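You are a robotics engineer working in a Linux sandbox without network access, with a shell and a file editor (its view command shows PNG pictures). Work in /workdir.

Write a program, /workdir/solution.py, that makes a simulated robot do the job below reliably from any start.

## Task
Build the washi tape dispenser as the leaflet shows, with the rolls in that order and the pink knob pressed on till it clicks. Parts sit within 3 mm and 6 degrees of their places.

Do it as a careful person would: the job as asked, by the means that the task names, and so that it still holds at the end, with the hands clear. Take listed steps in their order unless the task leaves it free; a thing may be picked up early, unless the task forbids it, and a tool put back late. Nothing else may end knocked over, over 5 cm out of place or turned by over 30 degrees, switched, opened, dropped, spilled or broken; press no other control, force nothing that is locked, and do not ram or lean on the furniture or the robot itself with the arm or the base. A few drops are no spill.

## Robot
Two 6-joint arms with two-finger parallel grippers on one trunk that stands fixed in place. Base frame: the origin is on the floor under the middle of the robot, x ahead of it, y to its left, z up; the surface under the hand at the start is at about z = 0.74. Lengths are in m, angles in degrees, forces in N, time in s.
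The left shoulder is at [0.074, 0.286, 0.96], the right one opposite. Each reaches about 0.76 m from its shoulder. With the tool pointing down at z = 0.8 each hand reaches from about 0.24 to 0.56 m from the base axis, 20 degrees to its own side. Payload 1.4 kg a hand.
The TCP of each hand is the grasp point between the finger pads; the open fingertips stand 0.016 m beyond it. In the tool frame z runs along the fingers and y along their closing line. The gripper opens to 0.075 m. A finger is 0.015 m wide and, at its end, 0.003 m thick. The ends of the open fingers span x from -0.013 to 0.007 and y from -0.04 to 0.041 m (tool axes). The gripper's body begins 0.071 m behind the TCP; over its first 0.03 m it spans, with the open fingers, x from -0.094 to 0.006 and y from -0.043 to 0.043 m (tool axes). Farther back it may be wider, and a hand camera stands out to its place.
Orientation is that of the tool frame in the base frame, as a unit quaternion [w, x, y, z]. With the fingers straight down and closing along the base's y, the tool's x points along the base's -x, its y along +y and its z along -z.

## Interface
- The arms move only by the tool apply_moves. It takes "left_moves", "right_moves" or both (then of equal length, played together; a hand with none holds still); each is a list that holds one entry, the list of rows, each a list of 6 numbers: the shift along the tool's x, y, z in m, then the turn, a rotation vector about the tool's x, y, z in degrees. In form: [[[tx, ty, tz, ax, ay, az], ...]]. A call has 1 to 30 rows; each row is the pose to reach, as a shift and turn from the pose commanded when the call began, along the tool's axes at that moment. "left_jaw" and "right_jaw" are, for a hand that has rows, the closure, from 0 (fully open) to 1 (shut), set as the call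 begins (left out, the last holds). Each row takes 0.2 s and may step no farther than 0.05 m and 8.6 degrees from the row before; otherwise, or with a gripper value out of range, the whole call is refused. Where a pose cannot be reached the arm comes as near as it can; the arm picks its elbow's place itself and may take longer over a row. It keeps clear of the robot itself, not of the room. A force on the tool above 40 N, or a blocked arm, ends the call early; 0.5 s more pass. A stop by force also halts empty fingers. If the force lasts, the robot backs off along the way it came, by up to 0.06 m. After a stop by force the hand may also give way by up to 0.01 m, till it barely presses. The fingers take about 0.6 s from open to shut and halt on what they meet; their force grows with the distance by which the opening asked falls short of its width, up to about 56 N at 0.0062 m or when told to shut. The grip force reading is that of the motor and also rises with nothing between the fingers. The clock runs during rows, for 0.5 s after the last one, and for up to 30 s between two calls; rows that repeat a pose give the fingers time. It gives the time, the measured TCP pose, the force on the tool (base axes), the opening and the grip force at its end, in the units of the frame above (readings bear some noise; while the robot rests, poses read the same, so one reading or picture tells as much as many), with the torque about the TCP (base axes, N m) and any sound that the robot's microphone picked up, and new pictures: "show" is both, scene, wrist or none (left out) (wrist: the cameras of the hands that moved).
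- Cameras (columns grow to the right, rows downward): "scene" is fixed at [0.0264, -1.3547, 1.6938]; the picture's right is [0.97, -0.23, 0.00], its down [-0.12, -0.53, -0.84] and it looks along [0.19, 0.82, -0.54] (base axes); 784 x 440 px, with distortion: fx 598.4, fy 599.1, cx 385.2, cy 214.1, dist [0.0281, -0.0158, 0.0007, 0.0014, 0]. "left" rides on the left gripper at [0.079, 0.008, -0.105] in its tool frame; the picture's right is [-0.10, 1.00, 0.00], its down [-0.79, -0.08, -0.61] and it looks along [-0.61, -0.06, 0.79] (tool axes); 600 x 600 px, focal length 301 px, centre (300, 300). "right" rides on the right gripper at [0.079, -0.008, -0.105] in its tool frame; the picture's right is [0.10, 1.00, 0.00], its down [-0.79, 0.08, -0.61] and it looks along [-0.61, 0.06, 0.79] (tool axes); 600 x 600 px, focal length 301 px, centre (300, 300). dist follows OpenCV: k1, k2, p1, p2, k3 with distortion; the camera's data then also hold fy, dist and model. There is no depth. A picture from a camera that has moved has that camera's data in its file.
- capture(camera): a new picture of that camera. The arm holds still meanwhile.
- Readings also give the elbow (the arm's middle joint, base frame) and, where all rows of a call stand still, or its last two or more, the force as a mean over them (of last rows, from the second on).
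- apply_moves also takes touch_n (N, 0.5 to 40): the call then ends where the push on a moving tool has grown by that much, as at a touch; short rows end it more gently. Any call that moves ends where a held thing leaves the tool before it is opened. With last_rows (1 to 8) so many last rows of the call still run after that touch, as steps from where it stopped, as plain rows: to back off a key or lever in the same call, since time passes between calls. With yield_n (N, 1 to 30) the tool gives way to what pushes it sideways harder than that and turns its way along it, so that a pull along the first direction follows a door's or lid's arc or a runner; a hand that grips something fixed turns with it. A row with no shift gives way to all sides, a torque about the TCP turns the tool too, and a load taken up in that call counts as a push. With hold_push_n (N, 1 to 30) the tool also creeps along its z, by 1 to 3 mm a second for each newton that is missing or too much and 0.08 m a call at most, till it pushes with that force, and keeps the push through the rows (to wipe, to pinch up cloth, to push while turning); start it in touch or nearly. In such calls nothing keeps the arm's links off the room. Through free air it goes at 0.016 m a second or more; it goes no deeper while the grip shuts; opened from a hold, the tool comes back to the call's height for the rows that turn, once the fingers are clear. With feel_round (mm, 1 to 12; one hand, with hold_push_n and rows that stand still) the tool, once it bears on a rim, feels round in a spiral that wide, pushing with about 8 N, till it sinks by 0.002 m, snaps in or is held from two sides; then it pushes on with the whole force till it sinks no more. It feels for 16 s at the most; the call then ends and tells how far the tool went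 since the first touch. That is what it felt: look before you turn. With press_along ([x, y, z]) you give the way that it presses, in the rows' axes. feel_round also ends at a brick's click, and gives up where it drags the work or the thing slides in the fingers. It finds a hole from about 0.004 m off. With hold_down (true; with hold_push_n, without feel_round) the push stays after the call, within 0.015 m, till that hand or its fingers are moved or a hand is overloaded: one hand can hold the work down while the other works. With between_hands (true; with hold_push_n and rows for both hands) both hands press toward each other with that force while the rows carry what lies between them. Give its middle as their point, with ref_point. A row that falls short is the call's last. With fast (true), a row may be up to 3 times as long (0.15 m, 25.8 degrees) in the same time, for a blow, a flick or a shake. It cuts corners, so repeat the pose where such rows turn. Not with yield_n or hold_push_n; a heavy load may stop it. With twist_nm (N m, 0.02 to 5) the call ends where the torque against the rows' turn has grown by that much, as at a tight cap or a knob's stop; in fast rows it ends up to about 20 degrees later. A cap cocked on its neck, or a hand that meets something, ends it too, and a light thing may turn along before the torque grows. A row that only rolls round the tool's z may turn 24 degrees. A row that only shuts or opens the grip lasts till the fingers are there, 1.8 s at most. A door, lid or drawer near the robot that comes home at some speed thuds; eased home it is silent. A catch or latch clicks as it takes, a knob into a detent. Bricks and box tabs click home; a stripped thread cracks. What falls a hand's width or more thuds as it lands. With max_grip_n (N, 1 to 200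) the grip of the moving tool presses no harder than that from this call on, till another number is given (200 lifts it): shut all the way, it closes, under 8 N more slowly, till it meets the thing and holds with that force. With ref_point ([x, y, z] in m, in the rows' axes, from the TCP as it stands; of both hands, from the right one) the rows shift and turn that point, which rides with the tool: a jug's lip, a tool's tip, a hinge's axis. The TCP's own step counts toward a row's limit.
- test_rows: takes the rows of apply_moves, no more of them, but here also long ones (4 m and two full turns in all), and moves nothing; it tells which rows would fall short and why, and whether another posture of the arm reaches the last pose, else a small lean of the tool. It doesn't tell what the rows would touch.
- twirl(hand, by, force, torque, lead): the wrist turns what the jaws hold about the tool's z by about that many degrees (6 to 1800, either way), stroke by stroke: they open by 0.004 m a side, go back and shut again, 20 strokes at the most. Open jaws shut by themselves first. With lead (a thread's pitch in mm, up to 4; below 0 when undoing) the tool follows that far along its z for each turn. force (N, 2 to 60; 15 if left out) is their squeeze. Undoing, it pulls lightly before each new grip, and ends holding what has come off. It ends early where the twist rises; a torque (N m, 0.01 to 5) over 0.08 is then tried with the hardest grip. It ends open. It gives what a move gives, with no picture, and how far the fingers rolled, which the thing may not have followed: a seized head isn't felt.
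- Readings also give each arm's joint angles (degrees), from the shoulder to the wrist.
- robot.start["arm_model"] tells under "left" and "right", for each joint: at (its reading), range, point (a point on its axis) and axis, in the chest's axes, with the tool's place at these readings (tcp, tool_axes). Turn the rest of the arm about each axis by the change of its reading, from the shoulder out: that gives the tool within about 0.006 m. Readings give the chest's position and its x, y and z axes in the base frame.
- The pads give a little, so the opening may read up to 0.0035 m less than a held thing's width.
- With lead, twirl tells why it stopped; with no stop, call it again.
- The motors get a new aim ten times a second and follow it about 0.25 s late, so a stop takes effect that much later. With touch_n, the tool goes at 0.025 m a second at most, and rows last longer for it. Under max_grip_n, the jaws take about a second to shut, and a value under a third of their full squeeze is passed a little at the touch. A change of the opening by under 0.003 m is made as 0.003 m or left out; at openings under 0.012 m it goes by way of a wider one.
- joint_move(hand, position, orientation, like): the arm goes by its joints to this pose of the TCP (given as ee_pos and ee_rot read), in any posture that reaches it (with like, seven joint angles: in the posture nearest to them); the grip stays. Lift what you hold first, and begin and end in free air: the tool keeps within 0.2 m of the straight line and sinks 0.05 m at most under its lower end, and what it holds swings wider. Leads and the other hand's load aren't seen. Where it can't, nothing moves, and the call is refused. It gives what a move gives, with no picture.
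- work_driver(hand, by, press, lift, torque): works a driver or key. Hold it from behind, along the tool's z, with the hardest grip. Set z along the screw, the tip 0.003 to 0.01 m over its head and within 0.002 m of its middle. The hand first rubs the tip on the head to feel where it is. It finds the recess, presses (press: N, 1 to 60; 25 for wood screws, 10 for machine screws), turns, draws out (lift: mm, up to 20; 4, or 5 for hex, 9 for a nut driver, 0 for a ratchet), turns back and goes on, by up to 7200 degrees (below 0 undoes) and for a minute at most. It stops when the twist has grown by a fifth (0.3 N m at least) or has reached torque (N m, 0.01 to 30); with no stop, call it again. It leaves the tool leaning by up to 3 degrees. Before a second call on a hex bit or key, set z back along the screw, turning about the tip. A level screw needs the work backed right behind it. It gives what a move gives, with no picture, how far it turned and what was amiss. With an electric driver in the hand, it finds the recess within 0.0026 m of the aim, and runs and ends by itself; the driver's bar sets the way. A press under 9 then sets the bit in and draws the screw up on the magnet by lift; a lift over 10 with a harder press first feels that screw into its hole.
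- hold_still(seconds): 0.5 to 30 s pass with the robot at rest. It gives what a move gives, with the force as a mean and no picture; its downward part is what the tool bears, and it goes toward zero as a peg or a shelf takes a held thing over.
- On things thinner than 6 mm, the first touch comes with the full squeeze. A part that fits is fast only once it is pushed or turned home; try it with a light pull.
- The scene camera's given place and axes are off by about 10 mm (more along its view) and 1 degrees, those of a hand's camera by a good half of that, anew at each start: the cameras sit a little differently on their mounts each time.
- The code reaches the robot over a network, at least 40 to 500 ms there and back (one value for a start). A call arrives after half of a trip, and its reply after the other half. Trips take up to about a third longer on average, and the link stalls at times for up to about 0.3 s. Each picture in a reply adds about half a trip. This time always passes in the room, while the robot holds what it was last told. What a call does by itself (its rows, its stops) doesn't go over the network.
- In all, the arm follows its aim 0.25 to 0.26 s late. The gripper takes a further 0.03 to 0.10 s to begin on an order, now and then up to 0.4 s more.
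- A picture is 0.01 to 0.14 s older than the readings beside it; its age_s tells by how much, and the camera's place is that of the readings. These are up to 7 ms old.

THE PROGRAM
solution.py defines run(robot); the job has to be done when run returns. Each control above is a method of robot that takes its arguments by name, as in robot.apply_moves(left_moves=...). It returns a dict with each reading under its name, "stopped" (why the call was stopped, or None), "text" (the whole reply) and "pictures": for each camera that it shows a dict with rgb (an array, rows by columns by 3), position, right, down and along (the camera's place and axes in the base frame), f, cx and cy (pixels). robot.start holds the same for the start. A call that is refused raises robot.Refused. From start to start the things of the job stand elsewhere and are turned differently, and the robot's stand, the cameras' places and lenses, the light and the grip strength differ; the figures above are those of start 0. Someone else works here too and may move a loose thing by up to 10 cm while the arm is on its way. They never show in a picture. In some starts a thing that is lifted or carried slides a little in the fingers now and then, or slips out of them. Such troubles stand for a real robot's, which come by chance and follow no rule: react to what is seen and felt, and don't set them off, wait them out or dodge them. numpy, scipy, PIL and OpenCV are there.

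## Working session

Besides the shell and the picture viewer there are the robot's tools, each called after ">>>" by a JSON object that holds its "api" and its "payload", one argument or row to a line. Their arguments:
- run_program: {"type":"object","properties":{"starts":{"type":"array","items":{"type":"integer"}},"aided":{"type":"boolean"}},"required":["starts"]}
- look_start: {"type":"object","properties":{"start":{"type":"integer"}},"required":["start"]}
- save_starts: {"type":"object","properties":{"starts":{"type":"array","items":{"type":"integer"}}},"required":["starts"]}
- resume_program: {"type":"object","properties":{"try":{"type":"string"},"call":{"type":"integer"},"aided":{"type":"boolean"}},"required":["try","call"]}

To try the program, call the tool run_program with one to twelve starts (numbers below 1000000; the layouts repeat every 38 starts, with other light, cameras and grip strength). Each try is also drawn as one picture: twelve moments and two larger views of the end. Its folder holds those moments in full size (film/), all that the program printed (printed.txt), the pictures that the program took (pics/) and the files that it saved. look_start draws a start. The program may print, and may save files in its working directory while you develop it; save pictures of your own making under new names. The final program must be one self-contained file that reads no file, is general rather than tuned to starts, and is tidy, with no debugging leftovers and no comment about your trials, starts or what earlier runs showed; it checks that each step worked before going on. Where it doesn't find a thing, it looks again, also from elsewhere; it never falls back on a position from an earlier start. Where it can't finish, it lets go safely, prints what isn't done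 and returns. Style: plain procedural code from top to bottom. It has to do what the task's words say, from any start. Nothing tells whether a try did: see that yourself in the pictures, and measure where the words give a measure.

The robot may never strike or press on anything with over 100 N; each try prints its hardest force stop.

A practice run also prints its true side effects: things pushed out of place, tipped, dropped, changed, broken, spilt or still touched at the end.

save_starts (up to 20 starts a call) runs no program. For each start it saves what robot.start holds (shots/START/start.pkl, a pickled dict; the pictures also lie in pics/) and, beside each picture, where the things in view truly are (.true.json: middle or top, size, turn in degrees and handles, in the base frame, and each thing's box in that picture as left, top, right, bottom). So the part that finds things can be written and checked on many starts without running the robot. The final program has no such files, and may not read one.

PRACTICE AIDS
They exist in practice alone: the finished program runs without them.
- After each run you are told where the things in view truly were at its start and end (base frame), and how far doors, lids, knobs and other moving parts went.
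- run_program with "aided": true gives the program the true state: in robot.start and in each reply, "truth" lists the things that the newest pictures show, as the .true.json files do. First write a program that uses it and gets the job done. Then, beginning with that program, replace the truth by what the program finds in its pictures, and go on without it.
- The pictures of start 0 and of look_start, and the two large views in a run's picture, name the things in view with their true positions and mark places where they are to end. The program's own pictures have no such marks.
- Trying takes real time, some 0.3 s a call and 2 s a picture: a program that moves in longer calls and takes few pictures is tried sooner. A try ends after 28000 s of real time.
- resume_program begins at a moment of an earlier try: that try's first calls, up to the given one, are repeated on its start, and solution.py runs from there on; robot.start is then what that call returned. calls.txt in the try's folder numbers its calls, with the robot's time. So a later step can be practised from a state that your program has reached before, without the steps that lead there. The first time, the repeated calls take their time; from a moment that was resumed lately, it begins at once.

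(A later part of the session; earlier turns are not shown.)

```bash
cd /workdir && cat src/h_hands.py
```

```text
# ---------------------------------------------------------------- picking and placing

SEARCH = np.array([(0, 0), (0, 1), (0, 0), (0, -1), (1.5, 0.5), (-1.5, 0.5), (0, 2.5), (0, 0), (2.5, 1), (-2.5, 1),
                   (0, -2.5), (0, 4), (2, 3), (-2, 3), (2, -2), (-2, -2)]) * MM
KNOB_WAY = ((19, 6, 12), (14, 6, 12), (5, 6, 12), (4, -6, 12), (2, -3, 0), (1, 0, 0))  # mm out, mm up and degrees of tilt


def close_views(robot, hand, point, count):
    """Views of a point from unlike sides, each with the point clear of the fingers."""
    turns = products(rz(np.arange(-80, 81, 20)), ry(-np.arange(-30, 61, 10)) @ DOWN)
    tools = shift(*point) @ products(turns, shift(z=[-0.13, -0.2]))
    q = angles_for(hand, tools)
    able = (leeway(hand, q) > 4) & (tools[:, 2, 3] > BOARD_TOP + 0.11)
    if able.any():
        able[able] = arm_clearance(hand, q[able], arms[hand]["width"], obstacles(hand), load_of(hand)) > 0.02
    tools, cost = tools[able], (0.3 * reach_cost(hand, tools, UP) + 3 * tools[:, 2, 2] + 8 * distance(tools, shift(*point)))[able]
    views = []
    for _ in range(count if able.any() else 0):
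        target = tools[cost.argmin()]
        cost = cost + 3 * np.exp(-distance(tools @ arms[hand]["mount"], target @ arms[hand]["mount"]) / 0.08)
        views.append(look_from(robot, hand, target))
    return [view for view in views if view is not None]


def nearest_hands(T):
    return sorted(HANDS, key=lambda hand: (held_by(hand) is not None, -SIDE[hand] * (T - where("base"))[1, 3]))


def agreed(views, name, T):
    """A pose near T that suits several views, and how sure that is."""
    for view in views + views[:1]:
        fitted, sureness = measure(view, name, T, (6, 6, 6, 8, 8, 8), search=True)
        T = fitted if sureness > 0.3 else T
    return np.mean(sorted(measure(view, name, T, (1.5, 1.5, 1.5, 1, 1, 1))[1] for view in views)[-2:]), T


def pin_down(robot, hand, name, T):
    """Looks closely around the pose T for a part, however it lies. Returns those views; its pose is noted if it shows."""
    what = things[name]["kind"]
    views = close_views(robot, hand, np.r_[T[:2, 3], BOARD_TOP], 3)
    best_sureness = 0.55
    for stage in range(3 if len(views) > 1 else 0):
        if stage == 0:
            candidates = [T, where("base") @ GOALS[name]]
        else:
            rests, heights = (what["rests"], [0]) if stage == 1 else (what["rests"] + what["leans"], [0, 0.016, 0.03, 0.055])
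            candidates = [U for _, U in sightings(views, name, rests, heights)[:6]]
        for sureness, U in [agreed(views, name, U) for U in candidates]:
            log("agreed", name, stage, sureness, dp(U))
            if sureness > best_sureness:
                best_sureness, things[name]["pose"] = sureness, U
        if best_sureness > 0.75:
            break
    return views


def find(robot, name):
    """Searches for a part that is not where it was: near that place first, then all over the table."""
    thing = things[name]
    for hand in nearest_hands(thing["last"]):
        park(robot, OTHER[hand])
        set_jaw(robot, hand, FULL_OPENING)
        views = pin_down(robot, hand, name, thing["last"])
        if thing["pose"] is None:
            views += overviews(robot, hand)
            for _, T in sightings(views, name, thing["kind"]["rests"] + thing["kind"]["leans"])[:2]:
                if thing["pose"] is None:
                    pin_down(robot, hand, name, T)
        if thing["pose"] is not None:
            return
    raise Failed(f"the {name} is not in sight")


def assembly():
    """The names and solids of the base and of the cheeks in it."""
    cheeks = [name for name in ("left cheek", "right cheek") if things[name]["on"] == "base"]
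    return ["base"] + cheeks, BASE["solids"] + [moved(body, GOALS[name][:3, 3]) for name in cheeks for body in CHEEK["solids"]]


def see_base(view):
    """Measures where the base stands, by its own edges and those of the cheeks in it."""
    names, solids = assembly()
    others = surroundings(view, *names)
    T, share = fit(view, solids, where("base"), others, (3, 3, 2, 1, 1, 1.5), reaches=(10, 5, 3))
    log("base", share, dp(inv(where("base")) @ T))
    if share < 0.78:
        far, far_share = fit(view, solids, where("base"), others, (8, 8, 3, 1, 1, 4), reaches=(26, 18, 10, 5, 3))
        log("base wide", far_share, dp(inv(where("base")) @ far))
        if far_share > share + 0.05:
            T, share = far, far_share
    things["base"]["seen"] = share > 0.45
    if not things["base"]["seen"]:
        raise Failed("the base is not where it was")
    record("base", T)


def find_base_again(robot):
    """Searches for the base around its last place."""
    names, solids = assembly()
    last, steps = where("base"), np.arange(-0.11, 0.111, 0.003)
    candidates = products(shift(*np.meshgrid(steps, steps)).reshape(-1, 4, 4) @ last, rz(np.arange(-30, 31, 3)))
    for hand in nearest_hands(last):
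        park(robot, OTHER[hand])
        for view in close_views(robot, hand, last[:3, 3], 3):
            record("base", last)
            record("base", best_of(view, solids, last, candidates, surroundings(view, *names)))
            try:
                return see_base(view)
            except Failed:
                record("base", last)
    raise Failed("the base is not in sight")


def see_grip(view, name, least_share=0.6):
    """Measures how a part sits in the fingers; False if that does not show. A large slip has to suit the picture better."""
    hand, solids, others, end_on = view["hand"], things[name]["kind"]["solids"], surroundings(view, name), name == "dowel"
    T, share = fit(view, solids, where(name), others, (1.5, 0.7, 1.5, 1, 3, 1), tool(hand), (4, 3), end_on=end_on)
    log("grip", name, share, dp(inv(tool(hand)) @ T @ inv(things[name]["pose"])))
    if share < 0.9:
        slipped, wide_share = fit(view, solids, where(name), others, (6, 0.7, 6, 1, 12, 1), tool(hand), (22, 16, 10, 5, 3), end_on=end_on)
        log("grip wide", name, wide_share, dp(inv(tool(hand)) @ slipped @ inv(things[name]["pose"])))
        if wide_share > share + 0.08:
            T, share = slipped, wide_share
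    if share > least_share:
        record(name, T, hand)
    return share > least_share


def inspect(robot, hand, name, near):
    """Holds a part before the bare board, close to the pose near, and measures how it sits in the fingers."""
    arm, grip, scene = arms[hand], things[name]["pose"], obstacles(hand)
    steps = np.arange(-0.12, 0.121, 0.03)
    tools = products(shift(*np.meshgrid(steps, steps, (0, 0.03))).reshape(-1, 4, 4) @ near @ inv(grip), ry([0, 12]))
    tools = tools[leeway(hand, angles_for(hand, tools)) > 1]
    tools = tools[arm_clearance(hand, angles_for(hand, tools), arm["width"], scene, load_of(hand)) > 0.012]
    margin = 0.02 * np.c_[np.cos(np.arange(60)), np.sin(np.arange(60)), np.zeros(60)]
    sights = carry(inv(arm["mount"]) @ grip, things[name]["kind"]["inner"][:60]) + margin
    sights /= np.linalg.norm(sights, axis=1, keepdims=True)
    merits = []
    for T in tools:
        camera = T @ arm["mount"]
        bare = abs(cast(scene[2:], camera[:3, 3], sights @ camera[:3, :3].T)[1] - np.log(SLATE)).max(1) < 0.01
        merits.append(bare.mean() - np.linalg.norm(unpose(inv(T @ grip) @ near) * [1.2, 1.2, 1.2, 0.3, 0.3, 0.3]))
    if merits:
        travel(robot, hand, tools[np.argmax(merits)])
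    see_grip(snap(robot, hand), name)


def measure_loose(view, name):
    """Like measure, for a part on the table. If it is not plain to see at its place, the ground around is searched."""
    expected, spread, steps, end_on = where(name), (5, 5, 1.5, 4, 4, 5), np.arange(-24, 25, 2) * MM, name == "dowel"
    T, sureness = measure(view, name, expected, spread, search=True, end_on=end_on)
    if sureness < 0.7:
        around = products(shift(*np.meshgrid(steps, steps)), about(shift(*expected[:3, 3]), rz([-6, -3, 0, 3, 6])) @ expected)
        start = best_of(view, things[name]["kind"]["solids"], expected, around, surroundings(view, name))
        far, far_sureness = measure(view, name, start, spread, end_on=end_on)
        if far_sureness > sureness + 0.1:
            return far, far_sureness
    return T, sureness


def look_before_grasp(robot, hand, name, hold):
    """Brings the open fingers over a part and measures where it is."""
    set_jaw(robot, hand, hold["opening"])
    planned = where(name)
    for _ in range(3):
        expected = where(name)
        travel(robot, hand, shift(*hold["retreat"]) @ expected @ hold["tool"])
        view = snap(robot, hand)
        T, sureness = measure_loose(view, name)
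        if sureness < 0.5:
            lose(name)
            raise Failed(f"the {name} is not where it was")
        record(name, T)
        other_way = turned_round(view, name, T)
        if other_way is not None:
            record(name, other_way)
            raise Failed(f"the {name} lies the other way round")
        if distance(T, planned) > 0.02:
            raise Failed(f"the {name} has moved")
        if distance(T, expected) < 5 * MM:
            return


def pick(robot, hand, name, hold):
    park(robot, OTHER[hand])
    things[name]["tried"].append((hand, hold["key"]))
    look_before_grasp(robot, hand, name, hold)
    target = where(name) @ hold["tool"]
    slide(robot, hand, target, pace=0.2)
    settle(robot, hand, target, 1.6 * MM, 2)
    log("at grasp", dp(inv(target) @ tool(hand)))
    if distance(target, tool(hand)) > 7 * MM:
        raise Failed(f"the fingers do not get round the {name}")
    set_jaw(robot, hand, 0, things[name]["kind"]["squeeze"])
    width = arms[hand]["width"]
    log("width", width / MM, hold["width"] / MM)
    least, most = (hold["width"] - 8 * MM, hold["opening"] - 2 * MM) if "aligned" in hold else (hold["width"] - 5 * MM, hold["width"] + 3 * MM)
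    if not least < width < most:
        lose(name)
        raise Failed(f"the fingers missed the {name}")
    x, _, z, _, pitch, _ = unpose(inv(tool(hand)) @ target)
    things[name].update(on=hand, width=min(width, hold["width"]), pose=pose([x, 0, z, 0, pitch, 0]) @ inv(hold["tool"]))
    draw_off(robot, hand)
    slide(robot, hand, shift(*hold["retreat"]) @ tool(hand))
    if "aligned" in hold and arms[hand]["width"] < hold["width"] + 2 * MM:
        things[name]["pose"] = pose([x, 0, z, 0, pitch, 0]) @ inv(hold["aligned"])


def offset(name):
    """How far a part is from its goal, along the base's axes."""
    return (inv(where("base")) @ where(name) - GOALS[name])[:3, 3]


def draw_off(robot, hand):
    """If the hand has the dowel or the knob part of the way on, it draws it off along the axle."""
    name = held_by(hand)
    if name in ("dowel", "knob"):
        x, y, z = offset(name)
        out = things[name]["kind"]["approach"][1]
        if np.hypot(x, z) < 0.015 and -0.3 < y / out < 0.97:
            slide(robot, hand, shift(*where("base")[:3, :3] @ [0, out - y, 0]) @ tool(hand), pace=0.2)


def present_hold(hand):
    return dict(tool=inv(things[held_by(hand)]["pose"]), width=arms[hand]["width"])


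def carrying_pose(hand, name, T, approach, play):
    """The part's pose, alike to T by symmetry, at which the hand that has it is most at ease."""
    return best_hold(hand, name, T, present_hold(hand), approach, play) @ things[name]["pose"]


def bring_to(robot, hand, name, T, move=slide, **options):
    return move(robot, hand, T @ inv(things[name]["pose"]), **options)


def let_go(robot, hand, name, play, on=None):
    """Opens the fingers by some play and lifts the hand away."""
    record(name, where(name), on)
    set_jaw(robot, hand, arms[hand]["width"] + play)
    slide(robot, hand, shift(*way_out(name, tool(hand))) @ tool(hand))


def set_down(robot, hand, name, place):
    T = carrying_pose(hand, name, place, UP, PLAY)
    if T[2, 3] > BOARD_TOP + 0.03:
        inspect(robot, hand, name, shift(z=0.03) @ T)
    bring_to(robot, hand, name, shift(z=0.015) @ T, come_down)
    see_grip(snap(robot, hand), name)
    bring_to(robot, hand, name, shift(z=-MM) @ T, pace=0.12)
    log("set down", dp(inv(shift(*T[:3, 3])) @ where(name) @ inv(T) @ shift(*T[:3, 3])))
    if (where(name) - T)[2, 3] > 8 * MM:
        fixtures.append((BUMP, shift(*T[:2, 3], BOARD_TOP)))
        raise Failed(f"something lies where the {name} was to be set down")
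    let_go(robot, hand, name, PLAY)
    if name == "dowel":
        lose(name)


def put_away(robot, hand):
    name = held_by(hand)
    set_down(robot, hand, name, parking_place(hand, name, present_hold(hand)))


def entry(name, end, aside):
    """A part's way into its place, in the base's frame: one end of its foot goes in first and finds the end wall."""
    axis, half, foot, depth, tilt = things[name]["kind"]["tenon"]
    along, across = np.eye(3)[axis] * end, np.eye(3)[1 - axis]
    edge = shift(*(half * along + [0, 0, foot]))
    sunk, past = depth - min(2 * half * np.sin(tilt * DEG) + MM, 6 * MM), (1.5, 4.5)[axis]
    stages = np.array([(1, -2.5, depth + 5 * MM), (1, -2.5, sunk), (1, past, sunk - MM), (0.5, 0.7 * past, sunk / 2 - 2.5 * MM), (0, 0, -4 * MM)])
    steps = [stages[0]] + [step for a, b, n in zip(stages, stages[1:], (5, 4, 3, 3)) for step in np.linspace(a, b, n + 1)[1:]]
    return np.array([shift(*(along * inward * MM * bool(tilt) + across * aside + [0, 0, height])) @ GOALS[name] @ edge
                     @ pose(np.r_[0, 0, 0, np.cross([0, 0, 1], along) * lean * tilt * DEG]) @ inv(edge) for lean, inward, height in steps])


def is_seated(name):
    """Whether a part stands in its mortise, pocket or slot."""
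    X = inv(where("base")) @ where(name)
    return np.linalg.norm(offset(name)) < 3.5 * MM and abs(X[1, 1]) > 0.988 and (name in ROLLS or X[2, 2] > 0.988)


def is_down(view, name):
    """Whether a held part has gone into its place: by the readings or, as it may have slid, by the picture."""
    at_goal, as_held = [measure(view, name, T, (1, 1, 1, 2, 2, 2))[1] for T in (where("base") @ GOALS[name], where(name))]
    return offset(name)[2] < 4 * MM or at_goal > max(0.6, as_held + 0.05)


def seat(robot, hand, name):
    """Lowers a part into its mortise, pocket or slot."""
    goal = where("base") @ GOALS[name]
    spin = inv(goal) @ carrying_pose(hand, name, goal, UP, 3 * MM)

    def tools(poses):
        return where("base") @ poses @ spin @ inv(things[name]["pose"])

    end = min((1, -1), key=lambda end: reach_cost(hand, tools(entry(name, end, 0)[0]), UP))
    for aside in np.array([0, 0, 0.5, -0.5, 0, 1, -1]) * MM:
        inspect(robot, hand, name, shift(z=0.012) @ where("base") @ entry(name, end, 0)[0] @ spin)
        come_down(robot, hand, shift(z=0.008) @ tools(entry(name, end, 0)[0]))
        view = snap(robot, hand)
        see_base(view)
        see_grip(view, name, 0.8)
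        way = tools(entry(name, end, aside))
        follow(robot, hand, angles_for(hand, np.concatenate([way[:1], way])))
        view = snap(robot, hand)
        see_base(view)
        log("down", name, aside / MM, offset(name) / MM, arms[hand]["force"])
        if is_down(view, name):
            break
        slide(robot, hand, shift(z=0.012) @ way[0])
    else:
        raise Failed(f"the {name} does not go in")
    let_go(robot, hand, name, 4 * MM if name in ROLLS else 11 * MM, "base")
    things[name]["pose"] = GOALS[name]
    view = snap(robot, hand)
    see_base(view)
    T, sureness = measure(view, name, where(name), (1, 1, 2, 3, 3, 3))
    log("seated", name, sureness, dp(inv(where(name)) @ T))
    record(name, T)
    if sureness < 0.28 or not is_seated(name):
        lose(name)
        raise Failed(f"the {name} is not in its place")
    things[name].update(on="base", pose=GOALS[name])


def axle_pose(out, x=0.0, z=0.0):
    """The dowel's pose in the base's frame, so far out of its place; its tip is off by x and z at the right cheek."""
    hole = shift(AXLE_X, CHEEK_Y, AXLE_Z)
    return hole @ turn(2, x / (2 * CHEEK_Y)) @ turn(0, -z / (2 * CHEEK_Y)) @ inv(hole) @ shift(y=out) @ GOALS["dowel"]


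def peg_shows(view):
    """Whether the dowel's peg stands well out of the right cheek: it is a brighter red than what lies on both sides of it."""
    cheek, _ = measure(view, "right cheek", where("right cheek"), (0.5, 4, 0.7, 7, 0.7, 1), search=True)
    X = inv(view["camera"]) @ cheek
    x, _, z = inv(X)[:3, 3]
    spots = np.array([(across + k, y, 4.2) for across in (-8, 0, 8) for k in (-1, 0, 1) for y in (-12, -12.5, -13)]) * MM
    one_side, peg, other_side = sample(view["image"], pixels(view, carry(X @ turn(1, np.arctan2(x, z)), spots)))[:, 0].reshape(3, -1).mean(1)
    log("peg", peg / max(one_side, other_side), (cheek - where("right cheek"))[:3, 3] / MM)
    return peg > 1.25 * max(one_side, other_side)


def thread(robot, hand, name):
    """Pushes the dowel through the cheeks and rolls. Where it sticks, it is drawn back and aimed a little aside.

    The right cheek gives way to a light push, so the right hand's camera watches the dowel come through it.
    """
    goal = where("base") @ GOALS[name]
    spin = inv(goal) @ carrying_pose(hand, name, goal, DOWEL["approach"], 3 * MM)

    def tool_for(out, x=0.0, z=0.0):
        return where("base") @ (shift(x, 0, z) @ axle_pose(out) if out > 0.13 else axle_pose(out, x, z)) @ spin @ inv(things[name]["pose"])

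    inspect(robot, hand, name, shift(z=0.02) @ where("base") @ axle_pose(0.18) @ spin)
    for out, move in ((0.18, travel), (0.175, slide)):
        move(robot, hand, tool_for(out))
        view = snap(robot, hand)
        see_base(view)
        see_grip(view, name)
    for out in (0.142, 0.11, 0.08, 0.05, 0.026, 0.014):
        for x, z in SEARCH:
            if out > 0.13:
                settle(robot, hand, tool_for(0.162, x, z), MM)
                log("dowel before", dp(inv(where("base") @ GOALS[name] @ spin) @ where(name)))
            slide(robot, hand, tool_for(out, x, z), pace=0.2)
            see_base(snap(robot, hand))
            log("dowel at", out, dp(inv(where("base") @ GOALS[name] @ spin) @ where(name)), arms[hand]["force"])
            if offset(name)[1] < out + 3.5 * MM:
                break
            slide(robot, hand, tool_for(offset(name)[1] + 0.008), pace=0.2)
        else:
            raise Failed("the dowel does not go through")
    beside = where("base") @ shift(0, -0.03, 0.015) @ GOALS["knob"]
    travel(robot, "right", best_hold("right", "knob", beside, KNOB_GRASPS[5], (0, 0, 0)))
    for k, (x, z) in enumerate(SEARCH):
        slide(robot, hand, tool_for(-min(k + 1, 6) * MM, x, z + 0.5 * MM), pace=0.2)
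        log("dowel at", 0, dp(inv(where("base") @ GOALS[name] @ spin) @ where(name)), arms[hand]["force"])
        if peg_shows(snap(robot, "right")):
            break
        slide(robot, hand, tool_for(0.016), pace=0.2)
        see_base(snap(robot, hand))
    else:
        raise Failed("the dowel does not go through the right cheek")
    let_go(robot, hand, name, 11 * MM, "base")
    things[name]["pose"] = GOALS[name]


def back_dowel(robot):
    """The left hand takes the dowel by its head and holds it home, to bear the push on the knob."""
    holds = [hold for hold in DOWEL["grasps"] if hold["final"]]
    costs, _ = hold_costs("left", dict(DOWEL, grasps=holds), where("dowel")[None], room("dowel"), UP, PLAY)
    hold = holds[np.argmin(costs[0] + [hold["cost"] for hold in holds])]
    set_jaw(robot, "left", hold["width"] + PLAY)
    travel(robot, "left", shift(*UP) @ best_hold("left", "dowel", where("dowel"), hold))
    view = snap(robot, "left")
    see_base(view)
    T, sureness = measure(view, "dowel", where("dowel"), (0.7, 5, 0.7, 0.5, 0.1, 0.5), search=True)
    out = max(0, (T - where("dowel"))[1, 3]) * (sureness > 0.4)
    home = best_hold("left", "dowel", where("dowel"), hold)
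    slide(robot, "left", shift(y=out) @ home)
    settle(robot, "left", shift(y=out) @ home, MM)
    set_jaw(robot, "left", 0, DOWEL["squeeze"])
    if abs(arms["left"]["width"] - hold["width"]) > 4 * MM:
        raise Failed("the fingers missed the dowel's head")
    if out > 2 * MM:
        slide(robot, "left", home, pace=0.1)


def push_together(robot, rests, force):
    """From their aims at rest, both hands push toward each other along the dowel. False if they were stopped."""
    aims, T = {}, where("dowel")
    for hand, arm in arms.items():
        levers = ((tool_at(hand, arm["q"] + 1e-5 * np.eye(6)) - tool(hand)) @ inv(tool(hand)) @ T)[:, :3, 3] / 1e-5
        aims[hand] = rests[hand] + levers @ T[:3, :3] @ [0, -SIDE[hand], -0.1] * force / STIFFNESS
    steps = min(28, 3 + int(max(abs(aims[hand] - arms[hand]["aim"]).max() for hand in HANDS) / DEG))
    shares = np.minimum(np.arange(1, steps + 3) / steps, 1)[:, None]
    reply = robot.apply_moves(**{hand + "_moves": rows_to(hand, arm["aim"] + shares * (aims[hand] - arm["aim"])) for hand, arm in arms.items()})
    note(reply)
    for hand, arm in arms.items():
        arm["aim"] = aims[hand]
        log_reply(hand, reply)
        if reply["stopped"]:
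            take_aim(robot, hand)
    return not reply["stopped"]


def press(robot, hand, name):
    """Brings the knob onto the dowel's peg and presses it on till it clicks.

    Tilted, the knob wipes down over the peg's tip till the tip drops into its hole. Then it is set straight.
    """
    goal = where("base") @ GOALS[name]
    spin = inv(goal) @ carrying_pose(hand, name, goal, KNOB["approach"], 3 * MM)
    mouth = GOALS[name] @ shift(y=8.75 * MM)

    def tool_for(x, out, z, tilt):
        return where("base") @ shift(x * MM, -out * MM, z * MM) @ about(mouth, rx(-tilt)) @ GOALS[name] @ spin @ inv(things[name]["pose"])

    inspect(robot, hand, name, shift(0, -0.03, 0.02) @ goal @ spin)
    come_down(robot, hand, tool_for(0, 27, 0, 0))
    back_dowel(robot)
    backing = tool("left")
    sounds.clear()
    for k, aside in enumerate((0, 0, -2, 2, -3.5, 3.5)):
        slide(robot, hand, tool_for(0, 24, 0, 0), pace=0.3)
        view = snap(robot, hand)
        see_base(view)
        if not peg_shows(view) and k > 0:
            record("dowel", where("dowel"))
            raise Failed("the dowel is not home")
        if not see_grip(view, name, 0.55) and k > 0:
            raise Failed("the knob has turned in the fingers")
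        way = angles_for(hand, np.array([tool_for(aside, *stage) for stage in KNOB_WAY]))
        follow(robot, hand, way[:2], pace=0.3)
        follow(robot, hand, way[2:], pace=0.05)
        _, y, z = offset(name)
        log("peck", aside, offset(name) / MM, (tool("left") - backing)[1, 3] / MM)
        if np.hypot(min(0, y - (tool("left") - backing)[1, 3]), 1.5 * z) < 6.2 * MM:
            rests = {side: arms[side]["aim"] for side in HANDS}
            for force in range(8, 33, 4):
                if not push_together(robot, rests, force) or clicked():
                    break
                log("push", force, offset(name) / MM, arms["left"]["force"], arms["right"]["force"])
            push_together(robot, rests, 0)
        if clicked():
            break
    else:
        raise Failed("the knob does not click on")
    let_go(robot, hand, name, PLAY, "base")
    things[name]["pose"] = GOALS[name]
    lift_clear(robot, "left")


def clicked():
    return any("snap" in sound or "click" in sound for sound in sounds)


# ---------------------------------------------------------------- the job

def lift_clear(robot, hand):
    """Raises a hand that is down among the things or close to the trunk. Fingers shut on what they do not carry open first."""
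    arm = arms[hand]
    take_aim(robot, hand)
    cramped = arm_clearance(hand, arm["q"], arm["width"], fixtures[:1]) < 0.01
    if cramped or tool(hand)[2, 3] < BOARD_TOP + 0.09:
        if arm["squeeze"] > 3 and not held_by(hand):
            set_jaw(robot, hand, arm["width"] + 8 * MM)
        draw_off(robot, hand)
        for way in (shift(0.03 * cramped, 0, 0.035) @ tool(hand), tool(hand) @ shift(z=-0.035)):
            if leeway(hand, angles_for(hand, way)) > -2:
                return slide(robot, hand, way)


def recover(robot):
    """After a failed step: frees the hands and makes sure of the base."""
    for hand in sorted(HANDS, key=lambda hand: held_by(hand) is None):
        lift_clear(robot, hand)
    if not things["base"]["seen"]:
        find_base_again(robot)
    for hand in HANDS:
        if held_by(hand):
            park(robot, OTHER[hand])
            put_away(robot, hand)


def advance(robot, name):
    """Takes a part, or an earlier one that has left its place, to its place or a step nearer to it."""
    name = next(key for key in GOALS if key == name or things[key]["on"] != "base")
    lost = [key for key in GOALS if things[key]["pose"] is None]
    part = (lost or in_the_way(name) or [name])[0]
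    if lost:
        find(robot, part)
        if "tenon" in things[part]["kind"] and is_seated(part):
            things[part].update(on="base", pose=GOALS[part])
        return
    hand, hold, stop = plan(part) or leaning_plan(part)
    pick(robot, hand, part, hold)
    if part != name or "aligned" in hold:
        put_away(robot, hand)
    elif stop is not None:
        set_down(robot, hand, part, stop)
    else:
        {"dowel": thread, "knob": press}.get(name, seat)(robot, hand, name)


def install(robot, name):
    trouble = None
    for _ in range(32):
        try:
            if trouble:
                recover(robot)
            trouble = None
            advance(robot, name)
        except (Failed, robot.Refused) as why:
            log("FAILED", why)
            trouble = why
        if things[name]["on"] == "base" and not trouble:
            return dump_state()
    raise Failed(trouble or f"the {name} does not get to its place")


def lower_and_release(robot, hand):
    """Lowers what the hand holds till it rests on something, and lets go."""
    name = held_by(hand)
    height = carry(where(name), things[name]["kind"]["skin"])[:, 2].min() - BOARD_TOP
    slide(robot, hand, shift(z=-height) @ tool(hand), pace=0.12, touch_n=5)
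    take_aim(robot, hand)
    let_go(robot, hand, name, PLAY)


def withdraw(robot):
    """Sets down what the hands still hold and parks them."""
    for step in (lift_clear, put_away, put_away, lower_and_release, park):
        for hand in HANDS:
            try:
                if step in (lift_clear, park) or held_by(hand):
                    step(robot, hand)
            except (Failed, robot.Refused) as why:
                log("FAILED", why)
                continue


def run(robot):
    begin(robot)
    try:
        survey(robot)
        dump_state()
        for name in GOALS:
            install(robot, name)
    except (Failed, robot.Refused) as why:
        log("GAVE UP", why)
        print(f"Stopped, as {why}. Not in place:", ", ".join(name for name in GOALS if things[name]["on"] != "base"))
    withdraw(robot)
```

```bash
cd /workdir && cat src/g_plan.py src/c_parts.py; cat off.py
```

```text
# ---------------------------------------------------------------- choosing grasps

PLAY, RELAY_COST = 14 * MM, 2.5


def reach_cost(hand, tools, approach):
    """Grows as the arm nears its limits at these tool poses or at the start of their approach; inf beyond them."""
    ends = np.array([tools, shift(*approach) @ tools])
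    q = angles_for(hand, ends)
    spare = leeway(hand, q).min(0)
    cost = 4 * np.exp(-np.maximum(spare, 0) / 7) + 0.15 * ((q[0] / [2, 9, 9, 2, 1, 2]) ** 2).sum(-1)
    return np.where((spare > 0) & (tools[..., 2, 2] < -0.2), cost, np.inf)


def hold_costs(hand, what, poses, scene, approach, play, least_gap=0.0):
    """For each pose of a part and each of its grasps: the cost of holding it so, and the tool's pose.

    The fingers need play beyond the part's width.
    """
    costs, chosen = [], []
    for hold in what["grasps"]:
        tools = poses[:, None] @ what["symmetries"] @ hold["tool"]
        cost = reach_cost(hand, tools, approach)
        order = np.argsort(cost, 1)[:, :8 if len(poses) == 1 else 3]
        tools, cost = np.take_along_axis(tools, order[..., None, None], 1), np.take_along_axis(cost, order, 1)
        able = np.isfinite(cost)
        if able.any():
            gap = arm_clearance(hand, angles_for(hand, tools[able]), min(hold["width"] + play, FULL_OPENING), scene)
            cost[able] += np.where(gap > least_gap, 3 * np.exp(-np.maximum(gap, least_gap) / (3 * MM)), np.inf)
        best = np.arange(len(poses)), cost.argmin(1)
        costs.append(cost[best])
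        chosen.append(tools[best])
    return np.stack(costs, 1), np.stack(chosen, 1)


def best_hold(hand, name, T, hold, approach=UP, play=PLAY):
    """The easiest tool pose for this grasp of the part at T, among those that its symmetry allows."""
    what = dict(things[name]["kind"], grasps=[hold])
    cost, tools = hold_costs(hand, what, T[None], hindrances(name, T), approach, play, -3 * MM)
    if not np.isfinite(cost[0, 0]):
        raise Failed("no room for the hand")
    return tools[0, 0]


def hindrances(name, T):
    """The scene for a hand that holds a part at T; the rolls in the pockets give way to the fingers."""
    among_rolls = name in ROLLS and np.linalg.norm((inv(where("base")) @ T - GOALS[name])[:3, 3]) < 0.01
    return room(name, *[key for key in ROLLS if among_rolls and things[key]["on"] == "base"])


def resting_places(name, way):
    """Poses at which a part may be set down: on the board, with the most room around, and clear of a way at the base."""
    what, scene = things[name]["kind"], room(name)[4:] + [(way, where("base")), (way, shift(z=-0.02) @ where("base"))]
    grid = np.array([(x, y, BOARD_TOP + 0.012) for x in np.arange(0.28, 0.56, 0.015) for y in np.arange(-0.33, 0.34, 0.015)])
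    grid = grid[on_board(grid, -0.001) & on_board(grid + [0.04, 0.04, 0]) & on_board(grid - [0.035, 0.04, 0])]
    spots = []
    for spot in grid[np.argsort(0.12 * abs(grid[:, 1]) - clearance(grid, scene, 0.09))]:
        if len(spots) < 8 and all(np.linalg.norm(spot - other) > 0.05 for other in spots):
            spots.append(spot)
    rests = np.array([rz(yaw) @ rest for rest, yaws in what["stands"] for yaw in yaws])
    places = products(shift(*np.array(spots)[:, :2].T, BOARD_TOP), rests)
    points = carry(places, what["skin"])
    return places[(clearance(points, scene, 0.02).min(1) > 0.012) & on_board(points.reshape(-1, 3)).reshape(len(places), -1).all(1)]


def parking_place(hand, name, hold):
    """Where to leave a part that is held so: lying low and, if that can be, out of the hands' way."""
    for way in (HAND_ROOM, KNOB_ROOM, []):
        places = resting_places(name, way)
        if len(places):
            costs = hold_costs(hand, dict(things[name]["kind"], grasps=[hold]), places, room(name), UP, PLAY)[0][:, 0]
            if np.isfinite(costs.min()):
                return places[np.argmin(costs + 60 * places[:, 2, 3])]
    raise Failed(f"there is no room to set the {name} down")


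def leaning_plan(name):
    """Like plan, for a part that no plain grasp reaches: the fingers may lean sideways or stay higher."""
    what, T, scene = things[name]["kind"], where(name), room(name)[1:]
    least, best = np.inf, None
    for hold in what["grasps"]:
        plain = T @ what["symmetries"] @ hold["tool"]
        plain = plain[(plain[:, 2, 2] < -0.3) & (abs(plain[:, 2, 1]) < 0.7)]
        tips = shift(*(plain @ shift(z=0.012))[:, :3, 3].T) @ turn(2, np.arctan2(-plain[:, 0, 1], plain[:, 1, 1]))
        leans = (0, 8, 18, 28, 38) if hold["width"] < 0.02 else (0, 8, 14)
        for lean, up, hand in product(leans, (0, 3 * MM, 6 * MM), HANDS) if len(plain) else ():
            opening = hold["width"] + 0.012 * np.tan(lean * DEG) + 9 * MM
            tools = np.concatenate([about(tips, shift(z=up) @ rx(side * lean)) @ plain for side in (1, -1)])
            cost = reach_cost(hand, tools, UP) + lean / 10 + up / (3 * MM) + 1.5 * things[name]["tried"].count((hand, lean))
            cost[hand_clearance(tools, opening, fixtures[:1]) < 0] = np.inf
            able = np.argsort(cost)[:min(12, (cost < least).sum())]
            if len(able):
                gap = arm_clearance(hand, angles_for(hand, tools[able]), opening, scene)
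                cost = cost[able] + np.where(gap > -9 * MM, 2 * np.exp(-np.maximum(gap, -9 * MM) / (3 * MM)), np.inf)
                k = able[cost.argmin()]
                if cost.min() < least:
                    least = cost.min()
                    best = hand, dict(hold, tool=inv(T) @ tools[k], aligned=inv(T) @ shift(z=up) @ plain[k % len(plain)],
                                      opening=opening, retreat=-0.035 * tools[k, :3, 2], key=lean), None
                    log("askew", name, hand, least, hold["width"] / MM, lean, up / MM, gap[cost.argmin()] / MM)
    if best is None:
        raise Failed(f"the {name} is out of reach")
    return best


def way_out(name, T):
    """How the fingers at T leave a part, and come to it: upward, and backward too if the part stands tall."""
    return UP - 0.035 * T[:3, 2] * (where(name)[2, 3] > BOARD_TOP + 0.055)


def plan(name):
    """The hand and grasp to pick a part with, and where to set it down for a new grasp (None: at its goal), or None."""
    what, goal, scene = things[name]["kind"], where("base") @ GOALS[name], room(name)
    prices = np.array([hold["cost"] for hold in what["grasps"]])
    picks, tools, onward, stops = {}, {}, {}, {hand: [None] * len(prices) for hand in HANDS}
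    for hand in HANDS:
        (picks[hand],), (tools[hand],) = hold_costs(hand, what, where(name)[None], scene, UP, PLAY)
        picks[hand] += [0.7 * things[name]["tried"].count((hand, g)) for g in range(len(prices))]
        onward[hand] = hold_costs(hand, what, goal[None], hindrances(name, goal), what["approach"], 3 * MM)[0][0] + prices
        onward[hand][[hand not in what["hands"] or not hold["final"] for hold in what["grasps"]]] = np.inf
    if all(np.isinf(onward[hand]).all() for hand in HANDS):
        raise Failed(f"the place of the {name} is out of reach")
    direct = min((picks[hand] + onward[hand]).min() for hand in HANDS)
    places = resting_places(name, AXLE_WAY) if direct > RELAY_COST else []
    if len(places):
        there = {hand: hold_costs(hand, what, places, scene, UP, PLAY)[0] for hand in HANDS}
        for _ in range(2):
            remaining = RELAY_COST + np.min([(there[hand] + onward[hand]).min(1) for hand in HANDS], 0)
            for hand in HANDS:
                relayed = there[hand] + remaining[:, None] + prices
                for g in np.flatnonzero(relayed.min(0) < onward[hand]):
                    onward[hand][g], stops[hand][g] = relayed[:, g].min(), places[relayed[:, g].argmin()]
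    hand = min(HANDS, key=lambda hand: (picks[hand] + onward[hand]).min())
    g = (picks[hand] + onward[hand]).argmin()
    log("plan", name, hand, g, picks[hand][g], onward[hand][g], None if stops[hand][g] is None else unpose(stops[hand][g]) / ([MM] * 3 + [DEG] * 3))
    if not np.isfinite(picks[hand][g] + onward[hand][g]):
        return None
    hold, T = what["grasps"][g], tools[hand][g]
    return hand, dict(hold, tool=inv(where(name)) @ T, opening=hold["width"] + PLAY, retreat=way_out(name, T), key=g), stops[hand][g]


def shut_in(name):
    """Whether a loose part near the base will be hard to get at once the parts before it are in place."""
    if distance(where(name), where("base")) > 0.22 or where(name)[0, 3] < where("base")[0, 3]:
        return False
    earlier = list(GOALS)[:list(GOALS).index(name)]
    scenes = room(name), room(name, *earlier) + [(things[key]["kind"]["solids"], where("base") @ GOALS[key]) for key in earlier]
    what = things[name]["kind"]
    now, later = [min((hold_costs(hand, what, where(name)[None], scene, UP, PLAY)[0][0] + [hold["cost"] for hold in what["grasps"]]).min()
                      for hand in HANDS) for scene in scenes]
    return later >= (1 if name == "bar" else now + 2)


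def in_the_way(name):
    """The loose parts to move first: those that would be shut in, and those where the dowel or the knob has to pass."""
    loose = [key for key in GOALS if key != name and things[key]["on"] is None and things[key]["pose"] is not None]
    return [key for key in loose if len(things[key]["tried"]) < 4 and shut_in(key)
            or name in ("dowel", "knob") and clearance(carry(where(key), things[key]["kind"]["skin"]), [(KNOB_ROOM, where("base"))]).min() < 0]


# ---------------------------------------------------------------- the parts
# Each has its own frame, with the axes that it has in the finished dispenser: x ahead, y left, z up.

ROLL_COLOURS = dict(red=(150, 41, 38), orange=(190, 95, 39), yellow=(186, 152, 44),
                    green=(60, 109, 53), blue=(60, 97, 152), purple=(92, 54, 117))
PINK = (180, 71, 113)
AXLE_X, AXLE_Z, POCKET_PITCH, CHEEK_Y, SLOT_X, FLOOR_Z = 14.1 * MM, 38.4 * MM, 21 * MM, 73 * MM, -33.05 * MM, 3.8 * MM
SPINS = ry(np.arange(0, 360, 15))
UP = (0, 0, 0.035)


def grasp(frame, width, depth, cost, final=True):
    """Tool pose with the fingertips reaching depth past the frame's origin. Only a final grasp suits the part's goal."""
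    return dict(tool=frame @ shift(0.5 * MM, 0, (depth - 16) * MM), width=width * MM, cost=cost, final=final)


def grasps_across(diameter, tip_y, tilts, final=()):
    """Grasps of a drum across its diameter from its -y end; the lowest fingertip corner stays short of tip_y."""
    found = []
    for tilt in tilts:
        corner = 3 * np.cos(tilt * DEG) + 6 * abs(np.sin(tilt * DEG))
        frame = shift(y=(tip_y - corner) * MM) @ rx(-90) @ ry(-tilt)
        found.append(grasp(frame, diameter, 3, abs(tilt - 10) / 60, tilt in final))
    return found


def spare(holds, T, cost, **changes):
    """The same grasps elsewhere on the part, for bringing it into a better position."""
    return [dict(hold, tool=T @ hold["tool"], cost=cost, final=False, **changes) for hold in holds]


def kind(solids, colour, rests, leans=(), **more):
    """All that is known of a kind of part.

    rests: the poses and yaws in which it may lie about. leans: its turns when it has fallen against something.
    stands: how it may be set down for a new grasp. approach: where it comes to its goal from.
    tenon: the axis along its foot, half the foot's length, the foot's z, its depth and its tilt at entry.
    """
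    points = skin(solids, 8 * MM)
    inner = np.random.default_rng(0).uniform(points.min(0), points.max(0), (3000, 3))
    within = [np.all([outside(body, inner) < -1.2 * MM] + [outside(hole, inner) > 2 * MM for hole in body["holes"]], 0)
              for body in solids]
    yaws = np.arange(0, 360, 30 if np.ptp(points) < 0.08 else 6)
    leans = [(shift(z=-carry(T, points)[:, 2].min()) @ T, yaws) for T in leans]
    return dict(solids=solids, colour=colour, rests=rests, leans=leans, skin=points, inner=inner[np.any(within, 0)][:240],
                hollow=colour in ROLL_COLOURS.values(), approach=UP, hands=HANDS) | more


BASE = kind(
    [solid(box((-50, 50), (-92, 92), (0, 15.8)), WALNUT, box((-40.4, -25.7), (-65.4, 65.4), (3.8, 15.8)),
           *[box((-1.3, 29.5), (y - 5.35, y + 5.35), (3.8, 15.8)) for y in (-73, 73)])]
    + [solid(box(xs, (-64.8, 64.8), (15.8, 25)), WALNUT) for xs in ((-11.7, -5.7), (33.9, 39.9))]
    + [solid(box((-5.7, 33.9), (y - 2, y + 2), (15.8, 27.3)), WALNUT) for y in range(-63, 64, 21)],
    WALNUT, [])

CHEEK = kind(
    [solid(box((-26, 26), (-5, 5), (-22.5, 19.5)), WOOD, drum(10.5, -5, 5)),
     solid(box((-15, 15), (-5, 5), (-33.5, -22.5)), WOOD)],
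    WOOD, [(shift(z=34 * MM), range(0, 180, 10)), (shift(z=5 * MM) @ rx(90), range(0, 360, 15))],
    leans=[*rx([30, 65, 115, 150, 180]), *ry([-25, 25]) @ rx(90), ry(90)],
    symmetries=rz([0, 180]), squeeze=45, tenon=(0, 15 * MM, -33.5 * MM, 11 * MM, 9),
    grasps=[grasp(shift(x=-12 * MM * np.sin(t * DEG), z=10 * MM) @ ry(-t) @ DOWN, 10, 8, abs(t - 20) / 60) for t in (-15, 0, 12, 22, 32, 40, 46, 52)]
    + [grasp(shift(y=-2 * s * MM, z=-4 * MM) @ rx(-90 * s) @ rz(90) @ ry(-t), 52, 3 - abs(t) / 12, 1, False)
       for s in (1, -1) for t in (-35, 0, 30, 45, 54)]
    + [grasp(ry(t) @ shift(z=18 * MM) @ DOWN, 10, 5, 2, False) for t in (-135, -90, -45, 45, 90, 135, 180)],
    stands=[(shift(z=5 * MM) @ rx(90), range(0, 360, 45)), (shift(z=33.5 * MM), range(0, 180, 30))])

ROLLS = {name: kind(
    [solid(drum(22.5, -7.5, 7.5), colour, drum(16.1, -7.5, 7.5)), solid(drum(16.1, -7.5, 7.5), WHITE, drum(14.4, -7.5, 7.5))],
    colour, [(shift(z=7.5 * MM) @ rx(-90), [0]), (shift(z=22.5 * MM), range(0, 180, 15))], leans=rx([-70, -45, -20]),
    symmetries=products(SPINS, rz([0, 180])), squeeze=20, tenon=(0, 0, -22.5 * MM, 11.5 * MM, 0),
    grasps=grasps_across(45, 4.5, (-35, -15, 0, 15, 30, 40, 45, 50, 54)) + [grasp(shift(z=22.5 * MM) @ DOWN, 15, 9, 0)]
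    + spare(grasps_across(45, 3, (-30, 0, 25, 40)), shift(z=18.5 * MM), 3, width=11 * MM)
    + spare(grasps_across(45, 6, (75, 90, 110)), shift(), 1),
    stands=[(shift(z=7.5 * MM) @ rx(-90), [0]), (shift(z=22.5 * MM), range(0, 180, 30))])
    for name, colour in ROLL_COLOURS.items()}

DOWEL = kind(
    [solid(drum(13.6, 75, 92.5, -0.7), 0.6 * np.array(WOOD))]
    + [solid(drum(*size), WOOD) for size in ((9.5, -77, 75), (9.5, -81.3, -77, 1.8), (4.2, -90.5, -81.3), (4.2, -92.5, -90.5, 0.9))],
    WOOD, [(shift(z=21 * MM), range(0, 360, 4)), (shift(z=12 * MM) @ rx(1.5), range(0, 360, 4))], leans=rx([-22, -10, 10, 22]),
    symmetries=SPINS, squeeze=56, approach=(0, 0.18, 0), hands=["left"],
    grasps=[grasp(shift(y=y * MM) @ rx(-t) @ rz(-90) @ DOWN, 28.6, 5, abs(t - 33) / 10) for t, y in ((25, 91), (33, 89), (42, 88))]
    + [grasp(shift(y=y * MM) @ rx(-t) @ rz(-90) @ DOWN, 19, 5, 2, False) for y in (-45, 0, 45) for t in (-25, 0, 35)],
    stands=[(shift(z=12 * MM) @ rx(1.5), range(0, 360, 45))])

KNOB_GRASPS = grasps_across(28.5, 5, (-35, -15, 0, 15, 30, 40, 45, 50, 54), (40, 45, 50, 54))
KNOB = kind(
    [solid(drum(14.25, -8.75, 8.75), PINK)],
    PINK, [(shift(z=8.75 * MM) @ rx(-90), [0]), (shift(z=14.25 * MM), range(0, 180, 15))], leans=rx([-65, -30]),
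    symmetries=SPINS, squeeze=56, approach=(0, -0.03, 0), hands=["right"],
    grasps=KNOB_GRASPS + spare(KNOB_GRASPS[::2], rz(180), 0.5) + spare(grasps_across(28.5, 6, (90,)), shift(), 0.5),
    stands=[(shift(z=8.75 * MM) @ rx(-90), [0]), (shift(z=14.25 * MM), range(0, 360, 30))])

BAR_BODY = solid(box((-7, 7), (-65, 65), (-14, 14)), WHITE)
BAR_RIDGE = hull([(x, y, z) for y in (-65, 65) for x, z in ((-2.9, 14), (2.9, 14), (0, 19.5))])
LYING_BAR = [BAR_BODY, solid(BAR_RIDGE, 0.75 * np.array(WHITE))]
BAR = kind(
    [BAR_BODY, dict(solid(BAR_RIDGE, WHITE), shaded=False)],
    WHITE, [(shift(z=14 * MM), range(0, 180, 5)), (shift(z=7 * MM) @ ry(90), range(0, 360, 5))],
    leans=[ry(50), ry(130), rx(13), *rx([-13, 13]) @ ry(90)],
    symmetries=rz([0, 180]), squeeze=45, tenon=(1, 65 * MM, -14 * MM, 12 * MM, 4),
    grasps=[grasp(shift(y=y * MM, z=9 * MM) @ rx(-t) @ rz(-90) @ DOWN, 14, 5, abs(y) / 50 + abs(t) / 60)
            for y in (-55, -30, 0, 30, 55) for t in (-30, -15, 0, 15, 30, 45, 50, 55)]
    + [grasp(shift(-1 * MM, y * MM, 2.7 * MM) @ ry(90) @ rz(90 * s) @ ry(-t), 33.5, 5, 1, False)
       for y in (0, -40, 40) for s in (1, -1) for t in (-30, -15, 0, 20, 40)],
    stands=[(shift(z=14 * MM), range(0, 180, 30)), (shift(z=7 * MM) @ ry(90), range(0, 360, 60)), (shift(z=65 * MM) @ rx(90), range(0, 360, 45))])

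GOALS = {"left cheek": shift(AXLE_X, CHEEK_Y, AXLE_Z), "right cheek": shift(AXLE_X, -CHEEK_Y, AXLE_Z),
         **{name: shift(AXLE_X, (2.5 - k) * POCKET_PITCH, AXLE_Z) for k, name in enumerate(ROLLS)},
         "dowel": shift(AXLE_X, 3 * MM, AXLE_Z), "knob": shift(AXLE_X, -87.1 * MM, AXLE_Z), "bar": shift(SLOT_X, 0, 17.8 * MM)}

AXLE_WAY = [solid(box((-12, 40), (-150, 310), (20, 80)), BLACK)]
KNOB_ROOM = AXLE_WAY + [solid(box((-55, 70), (-275, -92), (20, 80)), BLACK)]
HAND_ROOM = KNOB_ROOM + [solid(box((-160, 120), (-150, 150), (0, 80)), BLACK)]
CHEEK_HOLDER = [solid(box((-30, 30), (-15, 15), (-34.5, -22.5)), (60, 68, 80))]
BUMP = [solid(box((-25, 25), (-25, 25), (0, 8)), SLATE)]
DOWEL_RESTS = [solid(box((-16, 16), (y - 6, y + 6), (-21, -6)), (50, 56, 66)) for y in (-50, 50)]
import os,sys
exec(open('/workdir/lib.py').read())
FITS=[]
def log(*a):
    if VERB: print(*[round(float(x),2) if isinstance(x,(float,np.floating)) else x for x in a])
VERB=False
def log_fit(view,T,points,good): FITS.append((view,pixels(view,carry(inv(view['camera'])@T,points)),good))
KINDS={"base": BASE, "dowel": DOWEL, "left cheek": CHEEK, "right cheek": CHEEK, "bar": BAR, "knob": KNOB, **ROLLS}
def load(run,n,state=True):
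    s=pickle.load(open(f'/workdir/runs/{run}/v{n:03d}.pkl','rb')); v=s['view']
    v['image']=np.ascontiguousarray(cv2.imread(f'/workdir/runs/{run}/v{n:03d}.jpg')[::-1,::-1,::-1]).astype(np.float32)
    if state:
        things.clear(); things.update({k:dict(dict(on=None,tried=[])|t,kind=KINDS[k]) for k,t in s['things'].items()})
        arms.clear(); arms.update({h:dict(a,views=[]) for h,a in s['arms'].items()})
        fixtures[:]=[(globals()[k],T) for k,T in s['fixtures']]
    return v
def pic(view,sc=1,crop=None,fits=True,im=None):
    im=view['image'] if im is None else im
    im=(255*(im[::-1,::-1,::-1].clip(0,255)/255.)**0.75).astype(np.uint8); im=cv2.resize(im,None,fx=sc,fy=sc,interpolation=cv2.INTER_CUBIC if sc>1 else cv2.INTER_AREA)
    for v,uv,good in FITS if fits else []:
        if v is view:
            for u,g in zip(uv,good): cv2.circle(im,tuple(((599.5-u)*sc*16-8).astype(int).tolist()),12 if sc>1 else 6,(0,255,0) if g else (0,0,255),-1,cv2.LINE_AA,4)
    if crop: x0,y0,x1,y1=[int(c*sc) for c in crop]; im=im[y0:y1,x0:x1]
    return im
def sheet(ims,cols):
    H=max(i.shape[0] for i in ims); W=max(i.shape[1] for i in ims)
    ims=[cv2.copyMakeBorder(i,0,H-i.shape[0],0,W-i.shape[1],0) for i in ims]
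    while len(ims)%cols: ims.append(0*ims[0])
    cv2.imwrite('/workdir/v/m.jpg',np.vstack([np.hstack(ims[i:i+cols]) for i in range(0,len(ims),cols)]),[1,90])

LAY=pickle.load(open('/workdir/layouts.pkl','rb'))
def layout(k):
    load('010_start0',19)
    for a in arms.values(): a.update(true_foot=a['foot'],offsets=np.zeros(6),q=a['park'],width=0.075)
    L=LAY[k]; get=lambda n:[t for t in L if t['name']==n]
    d=get('dowel')[0]['centre']; B=shift(d[0]+.163,d[1],BOARD_TOP); del fixtures[2:]
    for t in things.values(): t.update(on=None,pose=None)
    place_base(B); fixtures[3:]=[(LEAFLET_ROOM,B@shift(0.16,0,-.006))]
    things['dowel']['pose']=B@shift(-.163,0,.021); fixtures.append((DOWEL_RESTS,where('dowel')))
    for h in HANDS: things[h+' cheek']['pose']=B@shift(-.136,.17*SIDE[h],.033); fixtures.append((CHEEK_HOLDER,where(h+' cheek')))
    def tilt(t): return ry(-t['tilt'])
    for n,t in zip(ROLLS,get('patterned roll')): things[n]['pose']=shift(*t['centre'])@tilt(t)@rx(-90)
    for t in get('end knob'): things['knob']['pose']=shift(*t['centre'][:2],t['centre'][2]+.001)@tilt(t)@rx(-90)
    for t in get('tear bar'): things['bar']['pose']=shift(*t['centre'][:2],t['centre'][2]-.002*(t['tilt']<10))@rz(t['yaw']+90)@ry(t['tilt'])
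```

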